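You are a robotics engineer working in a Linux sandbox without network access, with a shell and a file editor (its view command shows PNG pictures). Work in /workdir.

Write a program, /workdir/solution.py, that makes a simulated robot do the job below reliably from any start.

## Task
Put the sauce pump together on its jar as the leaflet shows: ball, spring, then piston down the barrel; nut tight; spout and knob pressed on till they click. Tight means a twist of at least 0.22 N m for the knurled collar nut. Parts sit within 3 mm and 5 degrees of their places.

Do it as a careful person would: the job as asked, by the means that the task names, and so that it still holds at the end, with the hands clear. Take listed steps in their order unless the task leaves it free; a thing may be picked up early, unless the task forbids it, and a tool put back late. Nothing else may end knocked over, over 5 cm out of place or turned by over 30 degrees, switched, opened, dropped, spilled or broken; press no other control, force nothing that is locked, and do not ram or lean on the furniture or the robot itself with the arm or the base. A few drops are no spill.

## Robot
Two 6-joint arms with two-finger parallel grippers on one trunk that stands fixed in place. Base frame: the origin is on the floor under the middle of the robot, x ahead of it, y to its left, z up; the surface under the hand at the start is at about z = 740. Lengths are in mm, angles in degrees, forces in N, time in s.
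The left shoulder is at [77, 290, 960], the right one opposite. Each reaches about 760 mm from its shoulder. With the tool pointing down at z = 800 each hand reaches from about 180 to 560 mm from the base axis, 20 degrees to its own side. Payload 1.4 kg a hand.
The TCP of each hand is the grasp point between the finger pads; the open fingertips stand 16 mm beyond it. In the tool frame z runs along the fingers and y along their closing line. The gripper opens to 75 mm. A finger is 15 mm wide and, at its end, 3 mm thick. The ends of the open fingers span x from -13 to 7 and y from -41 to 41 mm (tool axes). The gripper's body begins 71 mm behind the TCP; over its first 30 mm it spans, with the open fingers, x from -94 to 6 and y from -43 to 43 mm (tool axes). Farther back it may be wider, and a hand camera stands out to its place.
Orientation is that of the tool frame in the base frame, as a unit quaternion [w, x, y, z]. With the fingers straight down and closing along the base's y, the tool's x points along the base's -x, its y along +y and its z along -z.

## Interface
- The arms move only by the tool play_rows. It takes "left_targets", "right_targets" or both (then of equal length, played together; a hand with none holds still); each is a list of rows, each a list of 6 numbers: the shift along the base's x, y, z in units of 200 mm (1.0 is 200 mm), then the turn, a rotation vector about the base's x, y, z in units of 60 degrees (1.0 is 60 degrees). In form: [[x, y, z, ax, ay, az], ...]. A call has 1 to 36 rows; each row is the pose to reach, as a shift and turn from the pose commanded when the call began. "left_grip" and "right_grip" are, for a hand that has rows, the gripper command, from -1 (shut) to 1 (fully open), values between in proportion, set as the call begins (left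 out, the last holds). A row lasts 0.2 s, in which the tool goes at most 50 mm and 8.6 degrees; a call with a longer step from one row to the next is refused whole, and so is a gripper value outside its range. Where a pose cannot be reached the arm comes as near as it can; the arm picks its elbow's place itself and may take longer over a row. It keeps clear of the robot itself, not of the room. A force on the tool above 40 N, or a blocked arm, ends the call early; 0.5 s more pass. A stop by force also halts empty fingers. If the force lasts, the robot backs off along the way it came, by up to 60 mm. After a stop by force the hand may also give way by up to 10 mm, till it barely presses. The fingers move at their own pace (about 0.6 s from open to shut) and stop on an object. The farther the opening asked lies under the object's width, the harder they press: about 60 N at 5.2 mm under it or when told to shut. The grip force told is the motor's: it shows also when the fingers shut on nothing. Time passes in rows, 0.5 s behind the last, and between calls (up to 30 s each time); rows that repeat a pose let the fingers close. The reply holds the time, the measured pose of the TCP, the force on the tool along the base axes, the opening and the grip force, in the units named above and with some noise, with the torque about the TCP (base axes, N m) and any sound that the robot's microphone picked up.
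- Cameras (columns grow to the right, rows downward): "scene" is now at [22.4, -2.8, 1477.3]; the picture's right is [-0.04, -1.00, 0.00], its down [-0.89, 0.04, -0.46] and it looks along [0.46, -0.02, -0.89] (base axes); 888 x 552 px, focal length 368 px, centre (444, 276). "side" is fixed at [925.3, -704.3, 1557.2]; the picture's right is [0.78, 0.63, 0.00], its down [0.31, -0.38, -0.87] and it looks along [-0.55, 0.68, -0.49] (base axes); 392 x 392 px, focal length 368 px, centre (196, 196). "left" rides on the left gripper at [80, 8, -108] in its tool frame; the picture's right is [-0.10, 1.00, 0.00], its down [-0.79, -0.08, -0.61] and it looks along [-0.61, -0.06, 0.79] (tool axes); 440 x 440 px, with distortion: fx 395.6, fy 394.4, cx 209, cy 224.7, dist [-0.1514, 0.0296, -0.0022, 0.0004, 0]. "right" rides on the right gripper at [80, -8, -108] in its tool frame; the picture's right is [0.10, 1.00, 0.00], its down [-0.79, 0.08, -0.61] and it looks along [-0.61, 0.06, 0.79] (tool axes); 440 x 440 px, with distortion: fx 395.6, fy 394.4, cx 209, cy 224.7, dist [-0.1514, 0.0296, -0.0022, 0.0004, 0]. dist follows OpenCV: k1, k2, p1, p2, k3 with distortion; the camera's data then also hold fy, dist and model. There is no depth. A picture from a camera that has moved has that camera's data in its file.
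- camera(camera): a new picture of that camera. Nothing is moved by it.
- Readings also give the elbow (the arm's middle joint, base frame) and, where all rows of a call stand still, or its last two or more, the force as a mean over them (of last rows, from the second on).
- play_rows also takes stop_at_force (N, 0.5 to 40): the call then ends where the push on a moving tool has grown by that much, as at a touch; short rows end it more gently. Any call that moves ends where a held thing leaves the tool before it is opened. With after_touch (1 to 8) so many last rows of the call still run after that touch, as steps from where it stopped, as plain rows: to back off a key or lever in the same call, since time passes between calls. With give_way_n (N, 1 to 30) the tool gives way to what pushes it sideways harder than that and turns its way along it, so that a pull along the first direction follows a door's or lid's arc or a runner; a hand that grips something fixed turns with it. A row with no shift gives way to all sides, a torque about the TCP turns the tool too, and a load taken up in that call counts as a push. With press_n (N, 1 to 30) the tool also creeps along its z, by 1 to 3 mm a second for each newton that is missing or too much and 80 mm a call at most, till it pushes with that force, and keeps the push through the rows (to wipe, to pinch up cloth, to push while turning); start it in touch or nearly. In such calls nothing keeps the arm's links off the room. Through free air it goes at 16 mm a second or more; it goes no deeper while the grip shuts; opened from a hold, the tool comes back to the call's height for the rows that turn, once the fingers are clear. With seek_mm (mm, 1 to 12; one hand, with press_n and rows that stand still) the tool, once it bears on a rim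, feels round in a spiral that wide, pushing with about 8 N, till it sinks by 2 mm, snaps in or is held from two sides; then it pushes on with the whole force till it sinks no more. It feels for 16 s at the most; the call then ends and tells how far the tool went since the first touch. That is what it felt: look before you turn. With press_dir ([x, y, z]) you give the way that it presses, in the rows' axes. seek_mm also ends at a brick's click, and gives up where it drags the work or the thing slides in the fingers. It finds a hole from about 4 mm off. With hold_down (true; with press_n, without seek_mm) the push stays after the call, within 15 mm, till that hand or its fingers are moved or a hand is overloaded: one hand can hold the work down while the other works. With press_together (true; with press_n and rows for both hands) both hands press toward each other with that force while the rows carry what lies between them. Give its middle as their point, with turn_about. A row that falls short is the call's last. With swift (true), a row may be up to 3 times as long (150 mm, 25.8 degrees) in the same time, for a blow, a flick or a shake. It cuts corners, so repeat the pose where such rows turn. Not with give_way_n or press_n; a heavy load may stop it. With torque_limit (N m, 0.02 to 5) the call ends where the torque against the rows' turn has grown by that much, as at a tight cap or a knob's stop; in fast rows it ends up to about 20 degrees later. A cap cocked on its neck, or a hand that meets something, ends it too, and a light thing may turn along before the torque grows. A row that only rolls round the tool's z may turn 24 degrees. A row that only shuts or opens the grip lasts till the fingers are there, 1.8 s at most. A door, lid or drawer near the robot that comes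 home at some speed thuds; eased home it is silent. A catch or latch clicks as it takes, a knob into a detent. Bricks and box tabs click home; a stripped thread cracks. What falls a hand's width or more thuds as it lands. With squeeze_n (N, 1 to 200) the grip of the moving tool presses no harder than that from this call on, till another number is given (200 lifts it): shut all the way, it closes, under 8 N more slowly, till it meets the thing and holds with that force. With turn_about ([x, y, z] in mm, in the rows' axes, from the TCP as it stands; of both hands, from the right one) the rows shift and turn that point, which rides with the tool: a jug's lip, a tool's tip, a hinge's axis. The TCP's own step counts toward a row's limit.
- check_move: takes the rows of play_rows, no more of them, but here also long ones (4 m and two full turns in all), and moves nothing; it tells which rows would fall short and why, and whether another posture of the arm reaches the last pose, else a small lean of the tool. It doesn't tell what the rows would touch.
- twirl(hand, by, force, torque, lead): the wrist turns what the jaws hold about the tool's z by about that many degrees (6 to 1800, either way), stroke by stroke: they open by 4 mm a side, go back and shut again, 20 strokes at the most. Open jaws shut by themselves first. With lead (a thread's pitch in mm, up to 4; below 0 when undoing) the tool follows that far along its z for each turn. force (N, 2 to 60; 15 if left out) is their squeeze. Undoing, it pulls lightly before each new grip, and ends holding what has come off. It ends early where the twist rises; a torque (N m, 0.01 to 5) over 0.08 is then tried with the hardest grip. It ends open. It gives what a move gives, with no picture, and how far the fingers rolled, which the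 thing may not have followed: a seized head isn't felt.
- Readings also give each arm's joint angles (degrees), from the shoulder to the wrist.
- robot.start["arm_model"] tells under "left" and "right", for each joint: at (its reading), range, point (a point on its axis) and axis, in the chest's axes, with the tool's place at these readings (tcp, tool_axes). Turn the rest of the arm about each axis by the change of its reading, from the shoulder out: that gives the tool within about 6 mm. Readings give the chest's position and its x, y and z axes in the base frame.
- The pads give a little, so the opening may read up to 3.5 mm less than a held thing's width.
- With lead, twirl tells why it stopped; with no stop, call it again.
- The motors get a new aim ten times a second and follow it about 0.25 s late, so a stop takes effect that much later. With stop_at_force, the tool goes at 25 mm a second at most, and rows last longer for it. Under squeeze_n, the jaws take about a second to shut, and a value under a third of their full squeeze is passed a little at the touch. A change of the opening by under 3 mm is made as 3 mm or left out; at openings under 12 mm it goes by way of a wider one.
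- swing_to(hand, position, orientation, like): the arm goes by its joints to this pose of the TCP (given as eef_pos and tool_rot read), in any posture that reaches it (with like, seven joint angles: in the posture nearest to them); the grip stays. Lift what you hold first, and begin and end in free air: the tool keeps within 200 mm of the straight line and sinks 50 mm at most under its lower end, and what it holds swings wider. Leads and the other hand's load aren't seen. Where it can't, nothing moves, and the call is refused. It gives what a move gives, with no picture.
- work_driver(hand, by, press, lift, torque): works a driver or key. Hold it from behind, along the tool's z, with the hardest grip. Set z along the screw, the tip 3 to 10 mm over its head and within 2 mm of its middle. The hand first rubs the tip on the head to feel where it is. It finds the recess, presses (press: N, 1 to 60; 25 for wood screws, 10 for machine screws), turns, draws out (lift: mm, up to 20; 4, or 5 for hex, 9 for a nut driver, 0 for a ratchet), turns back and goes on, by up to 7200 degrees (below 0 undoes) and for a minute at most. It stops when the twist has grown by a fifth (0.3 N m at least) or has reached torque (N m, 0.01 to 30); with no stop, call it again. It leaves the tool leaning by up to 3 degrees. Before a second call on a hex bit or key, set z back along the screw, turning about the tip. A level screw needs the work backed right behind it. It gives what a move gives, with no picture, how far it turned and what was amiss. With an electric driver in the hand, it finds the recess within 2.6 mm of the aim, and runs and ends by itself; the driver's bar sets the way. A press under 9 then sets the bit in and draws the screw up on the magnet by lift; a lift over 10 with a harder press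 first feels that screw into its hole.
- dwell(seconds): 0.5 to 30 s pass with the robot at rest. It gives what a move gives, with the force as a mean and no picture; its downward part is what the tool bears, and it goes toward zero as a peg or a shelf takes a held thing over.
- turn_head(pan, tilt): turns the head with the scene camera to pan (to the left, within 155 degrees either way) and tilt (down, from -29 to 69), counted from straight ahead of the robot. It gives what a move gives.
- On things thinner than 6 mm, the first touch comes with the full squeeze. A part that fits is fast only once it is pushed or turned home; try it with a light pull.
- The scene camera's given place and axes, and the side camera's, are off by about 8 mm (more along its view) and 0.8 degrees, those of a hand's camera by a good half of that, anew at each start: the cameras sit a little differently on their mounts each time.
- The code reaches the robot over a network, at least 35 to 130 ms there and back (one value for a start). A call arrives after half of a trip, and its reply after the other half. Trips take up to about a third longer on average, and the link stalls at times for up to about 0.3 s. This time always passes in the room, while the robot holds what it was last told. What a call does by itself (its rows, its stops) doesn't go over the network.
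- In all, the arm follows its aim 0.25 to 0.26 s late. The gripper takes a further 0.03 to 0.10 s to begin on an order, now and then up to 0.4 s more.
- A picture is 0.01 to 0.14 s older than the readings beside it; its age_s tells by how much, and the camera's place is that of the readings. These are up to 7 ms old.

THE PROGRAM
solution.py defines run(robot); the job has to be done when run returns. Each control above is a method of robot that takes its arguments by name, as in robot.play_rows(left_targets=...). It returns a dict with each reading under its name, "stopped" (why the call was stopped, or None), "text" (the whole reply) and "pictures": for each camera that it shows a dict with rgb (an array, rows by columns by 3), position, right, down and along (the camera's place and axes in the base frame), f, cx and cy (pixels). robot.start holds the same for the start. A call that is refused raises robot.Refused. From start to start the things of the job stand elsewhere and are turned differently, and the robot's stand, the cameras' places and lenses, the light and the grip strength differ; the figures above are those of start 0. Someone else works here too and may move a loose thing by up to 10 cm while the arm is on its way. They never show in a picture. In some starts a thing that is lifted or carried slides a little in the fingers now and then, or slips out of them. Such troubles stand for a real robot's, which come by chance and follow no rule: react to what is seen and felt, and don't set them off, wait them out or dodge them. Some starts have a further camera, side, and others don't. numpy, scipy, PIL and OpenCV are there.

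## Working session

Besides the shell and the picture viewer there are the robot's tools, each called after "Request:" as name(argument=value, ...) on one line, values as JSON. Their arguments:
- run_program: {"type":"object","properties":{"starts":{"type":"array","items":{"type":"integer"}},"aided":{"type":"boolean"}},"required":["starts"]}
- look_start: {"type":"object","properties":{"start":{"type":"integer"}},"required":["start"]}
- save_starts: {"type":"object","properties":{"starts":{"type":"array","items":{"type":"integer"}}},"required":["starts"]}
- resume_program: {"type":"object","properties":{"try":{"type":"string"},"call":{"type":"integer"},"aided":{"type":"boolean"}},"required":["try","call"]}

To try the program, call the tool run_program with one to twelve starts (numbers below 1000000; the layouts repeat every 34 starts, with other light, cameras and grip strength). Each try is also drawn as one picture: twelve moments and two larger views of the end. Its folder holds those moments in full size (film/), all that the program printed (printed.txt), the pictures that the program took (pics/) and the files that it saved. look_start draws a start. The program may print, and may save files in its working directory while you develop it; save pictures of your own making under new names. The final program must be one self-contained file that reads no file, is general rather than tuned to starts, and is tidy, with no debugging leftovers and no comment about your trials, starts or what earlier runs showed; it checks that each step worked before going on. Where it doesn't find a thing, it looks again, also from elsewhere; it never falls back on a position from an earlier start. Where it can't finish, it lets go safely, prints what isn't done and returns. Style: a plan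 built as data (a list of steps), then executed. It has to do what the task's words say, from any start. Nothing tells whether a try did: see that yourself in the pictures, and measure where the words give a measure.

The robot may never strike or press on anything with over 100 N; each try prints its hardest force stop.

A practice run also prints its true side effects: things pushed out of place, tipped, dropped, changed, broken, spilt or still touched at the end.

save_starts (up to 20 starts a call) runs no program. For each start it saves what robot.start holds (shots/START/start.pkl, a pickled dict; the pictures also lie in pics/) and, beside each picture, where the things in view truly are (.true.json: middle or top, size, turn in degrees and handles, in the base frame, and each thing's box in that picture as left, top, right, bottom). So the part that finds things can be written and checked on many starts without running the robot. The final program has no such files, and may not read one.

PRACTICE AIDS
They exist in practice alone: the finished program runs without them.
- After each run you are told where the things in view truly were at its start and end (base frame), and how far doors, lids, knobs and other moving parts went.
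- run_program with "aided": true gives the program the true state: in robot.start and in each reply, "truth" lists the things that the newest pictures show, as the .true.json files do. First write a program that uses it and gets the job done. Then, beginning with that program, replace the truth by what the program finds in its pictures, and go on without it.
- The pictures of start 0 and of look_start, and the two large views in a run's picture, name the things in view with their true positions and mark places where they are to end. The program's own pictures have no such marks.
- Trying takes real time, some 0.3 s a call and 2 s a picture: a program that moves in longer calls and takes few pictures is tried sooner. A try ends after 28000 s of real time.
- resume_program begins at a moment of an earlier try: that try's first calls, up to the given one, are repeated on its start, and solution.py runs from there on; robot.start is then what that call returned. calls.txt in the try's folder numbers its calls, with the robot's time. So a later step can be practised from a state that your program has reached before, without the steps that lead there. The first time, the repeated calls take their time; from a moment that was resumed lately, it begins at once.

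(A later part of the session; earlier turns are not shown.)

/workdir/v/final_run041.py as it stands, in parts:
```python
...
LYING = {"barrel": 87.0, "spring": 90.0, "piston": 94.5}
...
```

View /workdir/v/m1.png

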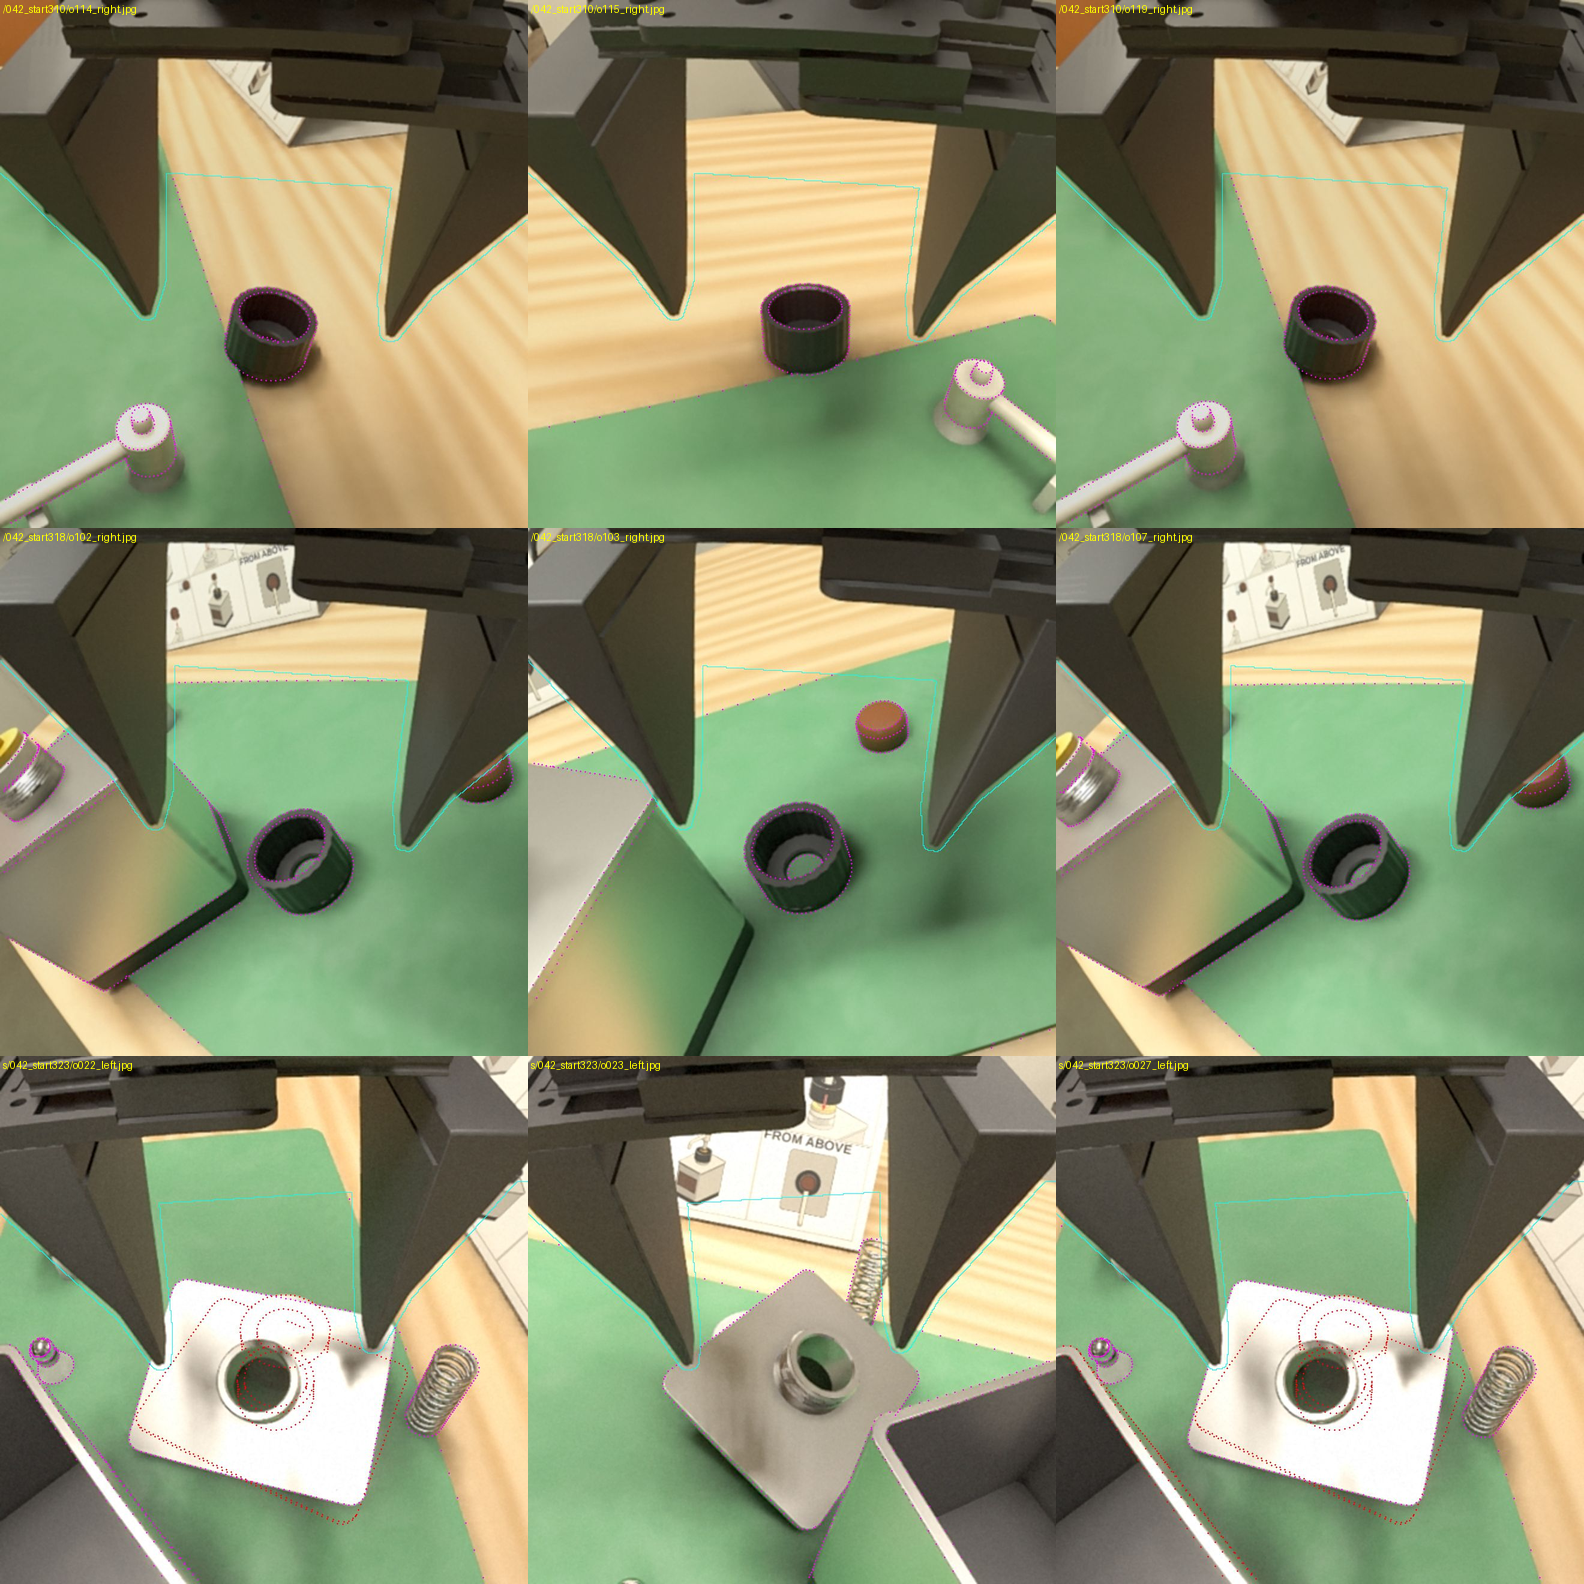

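View /workdir/v/m2.png

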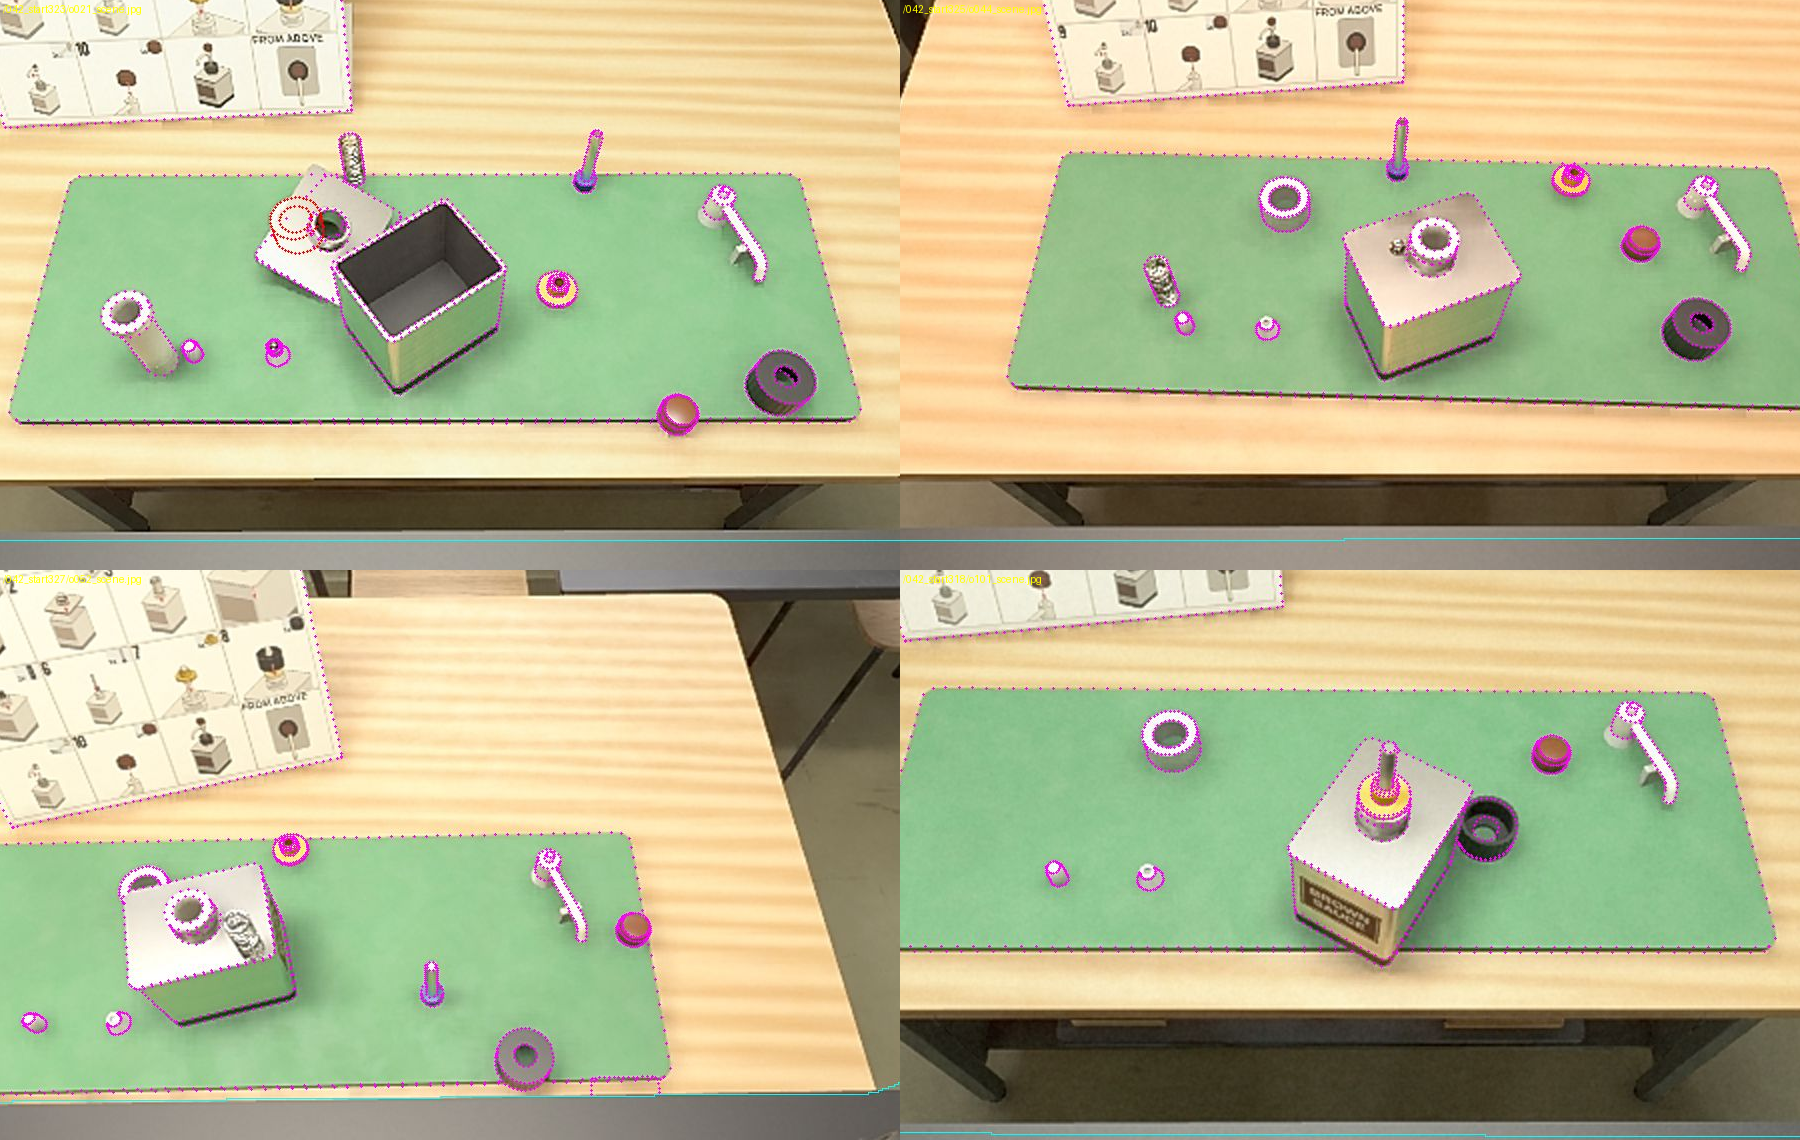

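```bash
cd /workdir
cp -r src v/src_run041; cat src/h_eyes.py; cat dev/recs.py dev/plan.py | cut -c1-220
```

```text
# ---------------------------------------------------------------- looking

# Things in the order in which they are matched: the plainest first.
TRACKED = ["jar", "lid", "board", "nut", "ring", "barrel", "bush", "spout", "piston", "knob",
           "tee", "peg", "spring", "ball", "leaflet"]


def bar(a, b, radius):
    """Corners of a square bar from a to b."""
    return carry(pose(turn_onto(UP, unit(b - a)), a), box((-radius, -radius, -radius),
                                                          (radius, radius, norm(b - a) + radius)))


def fit_noise(shape, T):
    """What no fit can be sure of: most of all its distance, which follows from its size."""
    centre = place_of(T, shape.middle)
    along = np.r_[centre * 0.3 / min(shape.size, shape.width, 80), 0, 0, 0]
    return FIT_NOISE * max(1, centre[2] / 200) ** 2 + np.outer(along, along)


class Eyes:
    """Takes pictures and matches the things in them to the estimate."""

    def __init__(self, rig, space):
        self.rig, self.space, self.belief = rig, space, rig.belief
        self.sure = set()  # the things that have been made sure of
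        self.gains, self.picture = {}, None
        self.finger_fits = {hand: 0 for hand in BASES}

    def turn_head(self, pan, tilt):
        self.rig.take(self.rig.ask("turn_head", pan=pan, tilt=tilt))
        self.belief.forget("scene")

    def shoot(self, camera):
        data = self.rig.ask("camera", camera=camera)["pictures"][camera]
        picture = Picture(camera, data, self.gains.get(camera))
        self.gains[camera] = picture.gain
        if camera in BASES:
            self.belief.follow(camera, camera_pose(data) @ inverse(self.belief.nominal_mount[camera]))
            self.fit_fingers(picture)
        elif camera not in self.belief.value:
            T = camera_pose(data)
            axes = in_axes(T[:3, :3])
            self.belief.put(camera, T, axes @ spread_of(6, 12, 0.7, 0.7) @ axes.T)
        self.mask_robot(picture)
        self.picture = picture
        return picture

    def fit_fingers(self, picture):
        hand = picture.camera
        if self.rig.gap(hand) > 20 and not self.space.load(hand) and self.finger_fits[hand] < 8:
            fit = self.match(picture, hand + " fingers", Fingers(self.rig.gap(hand)), ())
            self.finger_fits[hand] += fit is not None and fit.accepted

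    def mask_robot(self, picture):
        into_camera = inverse(self.belief.where(picture.camera))
        for hand in BASES:
            points, axes, T = self.belief.arm_at(hand, self.belief.links[hand])
            pieces = [carry(T, piece) for piece in gripper_pieces(self.rig.gap(hand))]
            if hand == picture.camera:
                pieces = pieces[:6]
            else:
                bones = skeleton(points, axes)
                pieces += [bar(a, b, 38) for a, b in zip(bones, bones[1:])]
            for piece in pieces:
                picture.block(carry(into_camera, piece), 3)
        if picture.camera not in BASES:
            picture.block(carry(into_camera, box((-50, -450, 700), (146, 450, 868))), 4)

    def hiders(self, name, camera):
        """The other things that may stand before this one, in the camera's frame."""
        into_camera = inverse(self.belief.where(camera))
        return [(SHAPES[other], into_camera @ self.belief.where(other)) for other in self.space.things()
                if other not in (name, "board")] + [(TRUNK, into_camera)] * (camera in BASES)

    def match(self, picture, key, shape, others, least=0.55):
        """Fits one thing and, if the fit is good, takes it into the estimate."""
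        expected, H = self.belief.relative(key, picture.camera)
        noise = fit_noise(shape, expected) + LOOSE_FIT.get(key, 0.0)
        fit = fit_shape(picture, shape, expected, H @ self.belief.P @ H.T + noise, others)
        if fit is not None and fit.matched > least and fit.surprise < 28:
            self.belief.update(H, difference(fit.T, expected), fit.information, noise)
            fit.accepted = True
        return fit

    def in_sight(self, picture, name):
        """What share of a thing's outline the picture should show."""
        shape = SHAPES[name]
        T = inverse(self.belief.where(picture.camera)) @ self.belief.where(name)
        centre = place_of(T, shape.middle)
        half = picture.size / 2 / picture.focal
        if centre[2] < 30 or np.any(np.abs(centre[:2]) > 1.1 * half * centre[2] + shape.radius):
            return 0.0
        if shape.radius * picture.focal[0] / centre[2] < 4.5:
            return 0.0
        view = View(picture, shape, T, self.hiders(name, picture.camera))
        return view.share() if len(view.rows) >= 10 else 0.0

    def track(self, picture, names, least=0.55):
        """The fits of those of the things that the picture shows well enough."""
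        fits = {}
        for name in names:
            if name in self.belief.value and self.in_sight(picture, name) > LEAST_SHARE.get(name, 0.25):
                fit = self.match(picture, name, SHAPES[name], self.hiders(name, picture.camera), least)
                if fit is not None:
                    fits[name] = fit
        return fits

    def agreement(self, picture, name):
        """What share of a thing's edges can be matched; the estimate stays as it is."""
        fit = self.track(picture, [name], np.inf).get(name)
        return fit.matched if fit else 0.0

    @staticmethod
    def sees(fits, name):
        return name in fits and fits[name].accepted

    def look(self, camera, without=None):
        """Takes a picture and matches the things made sure of."""
        return self.track(self.shoot(camera), [name for name in TRACKED if name in self.sure - {without}])

    def hidden(self, name, places):
        """For places of a camera, how many of a thing's two ends and middle are behind something."""
        points = carry(self.belief.where(name), np.outer([0.2, 1, 1.8], SHAPES[name].middle))
        lines = points[:, None] + unit(places[:, None] - points)[:, :, None] * np.arange(16, 230, 12)[:, None]
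        gaps = TRUNK.distance(lines).min(-1) - 8
        for shape, X, _ in self.space.obstacles(without=(name, "board"))[1:]:
            gaps = np.minimum(gaps, shape.distance(carry(inverse(X), lines)).min(-1))
        return ramp(gaps, 14, 2).sum(-1)

    def viewpoints(self, hand, point, near, far, radius=40.0, other_arm=None, apart=None, pitch=45.0,
                   floor=0.0, whole=None):
        """Motor angles, best first, from which a hand's camera sees what is round a point.

        other_arm lists postures of the other arm to keep clear of; the view should cross the
        direction apart, look down by about pitch and show all of the thing named whole;
        the tool stays above floor.
        """
        belief, space = self.belief, self.space
        mount = belief.value[hand]
        turns = np.array(list(itertools.product(
            heading(point - BASES[hand]) + np.arange(-90, 91, 15), (-20, 0, 15, 30, 45, 60),
            (0, -40, 40, -80, 80), np.linspace(near, far, 5))))
        R = about(2, turns[:, 0]) @ about(1, -turns[:, 1]) @ about(2, turns[:, 2]) @ DOWN
        ray = mount[:3, :3] @ unit([0.0, -0.16, 1.0])
        T = pose(R, point - (R @ (mount[:3, 3] + turns[:, 3:] * ray)[..., None])[..., 0])
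        motors, room = belief.motors_for(hand, T)
        sight = R @ ray
        cost = ((turns[:, 3] - near) / 60 + np.abs(90 - angle_between(sight, -UP) - pitch) / 25
                + np.maximum(10 - room, 0) / 5 + np.abs(motors - belief.motors[hand]).sum(1) / 250)
        if apart is not None:
            cost += 2 * np.abs(unit(sight[:, :2]) @ unit(apart[:2])) ** 2
        order = np.flatnonzero((room > 3) & (T[:, 2, 3] > floor))
        if whole and len(order):
            cost[order] += 2 * self.hidden(whole, point - sight[order] * turns[order, 3:])
        order = order[np.argsort(cost[order])]
        arms = [o for q in other_arm or [None] for o in space.arm_obstacles(OTHER[hand], q)]
        obstacles, clouds = space.obstacles(hand) + arms, gripper_clouds(OPEN) + space.load(hand)
        for some in np.array_split(order, len(order) // 40 + 1):
            some = some[space.clearance(hand, motors[some], clouds, obstacles) > 16] if len(some) else some
            for i in some:
                line = point - np.outer(np.arange(radius + 10, turns[i, 3], 8), sight[i])
                if min(shape.distance(carry(inverse(X), line)).min()
                       for shape, X, _ in [*obstacles, (TRUNK, pose(), 0.0)]) > 9:
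                    yield motors[i]


LEAST_SHARE = {"board": 0.06, "jar": 0.2, "leaflet": 0.4, "piston": 0.1, "barrel": 0.12, "lid": 0.2}
# How much less than their edges some things' fits are to be trusted.
LOOSE_FIT = {"ball": spread_of(1.5, 3, 0.1, 0.1), "spring": spread_of(0.35, 0.8, 0.5, 0.5),
             "piston": spread_of(0.15, 0.4, 0.35, 0.35),
             "leaflet": spread_of(4, 4, 1, 1), "board": spread_of(0.4, 0.4, 0.1, 0.1)}


# helpers for rec.pkl
import os,json,re
def records(d):
    R=[]
    with open(d+'/rec.pkl','rb') as f:
        while True:
            try: R.append(pickle.load(f))
            except EOFError: return R
def belief_of(r):
    b=Belief.__new__(Belief)
    for k in('keys','value','holder','links','motors'): setattr(b,k,pickle.loads(pickle.dumps(r[k])))
    b.P=r['P'].astype(float); b.P=(b.P+b.P.T)/2+1e-9*np.eye(len(b.P)); return b
def raw_pics(d):
    return [f for f in sorted(glob.glob(d+'/pics/*.png'),key=lambda f:int(os.path.basename(f).split('_')[0])) if not os.path.basename(f).startswith('000')]
def picture_of(f,r):
    D=json.load(open(f[:-4]+'.json')); D['rgb']=cv2.imread(f)[...,::-1]
    return Picture(r['camera'],D,r['gain'])
class FakeRig:
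    def __init__(s,b,gaps): s.belief=b; s.gaps=gaps
    def gap(s,h): return s.gaps[h]
def eyes_of(r,f):
    b=belief_of(r); rig=FakeRig(b,r['gaps']); sp=Space(rig); e=Eyes(rig,sp); e.sure=set(r['sure']); pic=picture_of(f,r); e.mask_robot(pic); e.picture=pic
    return e,pic
# plan only the tipped parts of surveyed layouts: plan.py starts...
exec(open('/workdir/dev/lib.py').read())
import os
def note(*a): pass
class U(pickle.Unpickler):
    def find_class(s,m,n):
        try: return super().find_class(m,n)
        except Exception: return globals()[n]
def load(s,f=None):
    f=f or sorted(glob.glob(f'/workdir/runs/*_start{s}/cp01_*.pkl'))[-1]; S=U(open(f,'rb')).load()[2]
    job=Job(type('R',(),{'start':pickle.load(open(f'/workdir/shots/{s%34}/start.pkl','rb'))})); job.belief.__dict__.update(S['belief']); return job
if __name__=='__main__':
  for s in map(int,sys.argv[1:]):
    job=load(s); b=job.belief
    for st in PLAN[1:]:
        n=st.part
        if not n or st.action is Job.screw_tight: continue
        if n in LYING and abs(tilt_of(b.where(n))-90)<20: job.scout.lay_flat(n)
        if tilt_of(b.where(n))>8:
            t=time.time(); out='S%d %s %s tilt %.0f dir %.0f:'%(s,n,job.scout.middle(n).round(),tilt_of(b.where(n)),heading(b.where(n)[:3,2]))
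            for k in range(4):
                try: g,stop=job.planner.next_move(n,st.seat)
                except Failed as e: out+=' FAIL'; break
                tool=b.where(n)@g.T
                out+=' | %s %.1f lean %.0f s%.0f vert %.0f sw %.0f -> %s'%(g.hand[0],g.cost,angle_between(g.T[:3,2],-UP)*(1 if g.T[2,0]<=1e-6 else -1),(g.hold.low+g.hold.high)/2,angle_between(tool[:3,2],-UP),g.swing,stop
                if stop.holder: break
                b.place(n,stop.T,np.eye(6))
            print(out,'%.0fs'%(time.time()-t),flush=True)
        b.place(n,job.planner.seat_pose(st.seat),np.eye(6),st.seat.holder,st.seat.holder)
```

```bash
cd /workdir && sed -n '/^class Shape/,$p' src/b_shapes.py; grep -n "LYING\|tipped(" src/*.py | cut -c1-170; sed -n '/def put/,/def jacobian/p' src/e_belief.py
```

```text
class Shape:
    """A rigid thing made of solids. A part's origin is the middle of its underside."""

    def __init__(self, *solids, turns=0):
        self.solids = solids
        self.turns = turns  # looks alike this often in a turn about z; 0 if round
        self.size = max(solid.radius for solid in solids)
        self.width = 2 * solids[0].reach
        self.spacing = float(np.clip(self.size / 7, 2.5, 14))
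        skins = [solid.skin(min(self.spacing, max(solid.radius / 3, 2.5))) for solid in solids]
        self.points = np.vstack([s[0] for s in skins])
        self.normals = np.vstack([s[1] for s in skins])
        self.colours = np.concatenate([[solid.colour] * len(s[0]) for solid, s in zip(solids, skins)])
        self.middle = (self.points.min(0) + self.points.max(0)) / 2
        self.radius = norm(self.points - self.middle).max() + 2
        self.rims = [carry(s.at, np.vstack([s.ring(r, z, self.spacing)[0] for r, z in s.corners]))
                     for s in solids]

    def lowest(self, R):
        """The point that is lowest in the attitude R."""
        rims = np.vstack(self.rims)
        return rims[np.argmin(rims @ R[2])]

    def distance(self, points):
        return np.min([solid.distance(points) for solid in self.solids], 0)

    def hides(self, points, eye, slack=-0.35):
        return np.any([solid.hides(points, eye, slack) for solid in self.solids], 0)


src/c_parts.py:59:LYING = {"barrel": 87.0, "spring": 90.0, "piston": 94.5}
src/c_parts.py:61:LYING_ON = {"barrel": [(5, 16), (100, 21)], "spring": [(2, 11.5), (62, 11.5)], "piston": [(14, 11.8), (84, 6)]}
src/h_find.py:22:    "piston": Looks("blue", (0, 0, 8), 18, 0.2, (LYING["piston"],), (50, 72)),
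src/h_find.py:23:    "barrel": Looks("white", (0, 0, 95), 40, 0.2, (LYING["barrel"],), (60, 180)),
src/h_find.py:25:    "spring": Looks("wire", (0, 0, 32), 24, 0.6, (LYING["spring"],)),
src/h_find.py:159:        elif name in LYING and abs(tilt_of(T) - LYING[name]) < 12:
src/h_scout.py:79:        for z, radius in LYING_ON.get(name, ()) if lying else ():
src/i_grasp.py:133:def tipped(name, T):
src/i_grasp.py:134:    return name in LYING and 35 < tilt_of(T) < 145
src/i_grasp.py:264:        best, lying = None, tipped(name, T)
src/i_grasp.py:301:            R = about(2, float(yaw)) @ about(1, LYING[name])
src/i_grasp.py:309:        for stop in self.stopovers(name, stops > 1 and tipped(name, T)) if stops else ():
src/i_grasp.py:310:            if limit < STOP_COST + 1.5 + 3.5 * tipped(name, stop.T):
src/i_grasp.py:314:                                           int(tipped(name, stop.T)))
src/i_grasp.py:325:            if name == "spring" and tipped(name, T):
src/i_grasp.py:342:            options = [(self.best_put(name, held, stop)[0] + 3 * tipped(name, stop.T), stop)
src/i_grasp.py:343:                       for stop in self.stopovers(name, name in LYING)]
src/j_hands.py:45:            self.belief.loosen(name, spread_of(2, 1, 1.5, 3 if SHAPES[name].turns or name in LYING else 0))
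    def put(self, key, value, spread, holder=None, follows=None):
        """Sets a block afresh; its error is follows @ (the state's error) plus spread."""
        if key not in self.keys:
            self.keys.append(key)
            self.P = np.pad(self.P, (0, 6))
        H = np.zeros((6, len(self.P)))
        if follows is not None:
            H[:, :follows.shape[1]] = follows
        rows, own = H @ self.P, H @ self.P @ H.T + spread
        s = self.span(key)
        self.P[s], self.P[:, s] = rows, rows.T
        self.P[s, s] = own
        self.value[key], self.holder[key] = value, holder

    def loosen(self, key, spread):
        s = self.span(key)
        self.P[s, s] += spread

    def follow(self, hand, tool_reading, via=()):
        """Takes in a new reading of an arm that went by way of the motor angles via."""
        motors = solve(hand, tool_reading)[0]
        for q in [*via, motors]:
            self.links[hand] = np.clip(self.links[hand], q - BACKLASH, q + BACKLASH)
        keep = np.exp(-np.abs(motors - self.motors[hand]).sum() / 40)
        self.motors[hand] = motors
        follows = np.zeros((6, len(self.P)))
        follows[:, self.span((hand, "play"))] = keep * np.eye(6)
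        self.put((hand, "play"), keep * self.value[hand, "play"],
                 (1 - keep ** 2) * np.diag(PLAY ** 2), follows=follows)

    def joint_error(self, hand, q):
        return (self.value[hand, "offset"] + self.value[hand, "play"]
                + self.value[hand, "flex"] * gravity_torques(hand, q))

    def base_error(self, hand):
        return nudged(pose(p=BASES[hand]), self.value[hand, "base"]) @ pose(p=-BASES[hand])

    def arm_at(self, hand, motors):
        """Points on the joints, their axes and the tool's pose, as they truly are."""
        points, axes, T = chain(hand, motors + self.joint_error(hand, motors))
        G = self.base_error(hand)
        return carry(G, points), axes @ G[:3, :3].T, G @ T

    def tool(self, hand):
        return self.arm_at(hand, self.links[hand])[2]

    def motors_for(self, hand, T):
        """Motor angles that truly bring the tool to T, and their room to the joints' ends."""
        q, room = solve(hand, inverse(self.base_error(hand)) @ T)
        q = q - self.joint_error(hand, q - self.value[hand, "offset"])
        return q, np.minimum(room, room_of(q))

    def frame(self, holder):
        if holder is None:
            return pose()
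        return self.tool(holder) if holder in BASES else self.where(holder)

    def where(self, key):
        return self.frame(self.holder[key]) @ self.value[key]

    def arm_jacobian(self, hand, point):
        points, axes, _ = self.arm_at(hand, self.links[hand])
        J = np.vstack([np.cross(axes, point - points).T * RAD, axes.T])
        H = np.zeros((6, len(self.P)))
        H[:, self.span((hand, "offset"))] = H[:, self.span((hand, "play"))] = J
        H[:, self.span((hand, "flex"))] = J * gravity_torques(hand, self.links[hand])
        H[:, self.span((hand, "base"))] = moved_to(BASES[hand], point)
        return H

    def frame_jacobian(self, holder, point):
        if holder is None:
            return np.zeros((6, len(self.P)))
        return self.arm_jacobian(holder, point) if holder in BASES else self.jacobian(holder, point)

    def jacobian(self, key, point):
```

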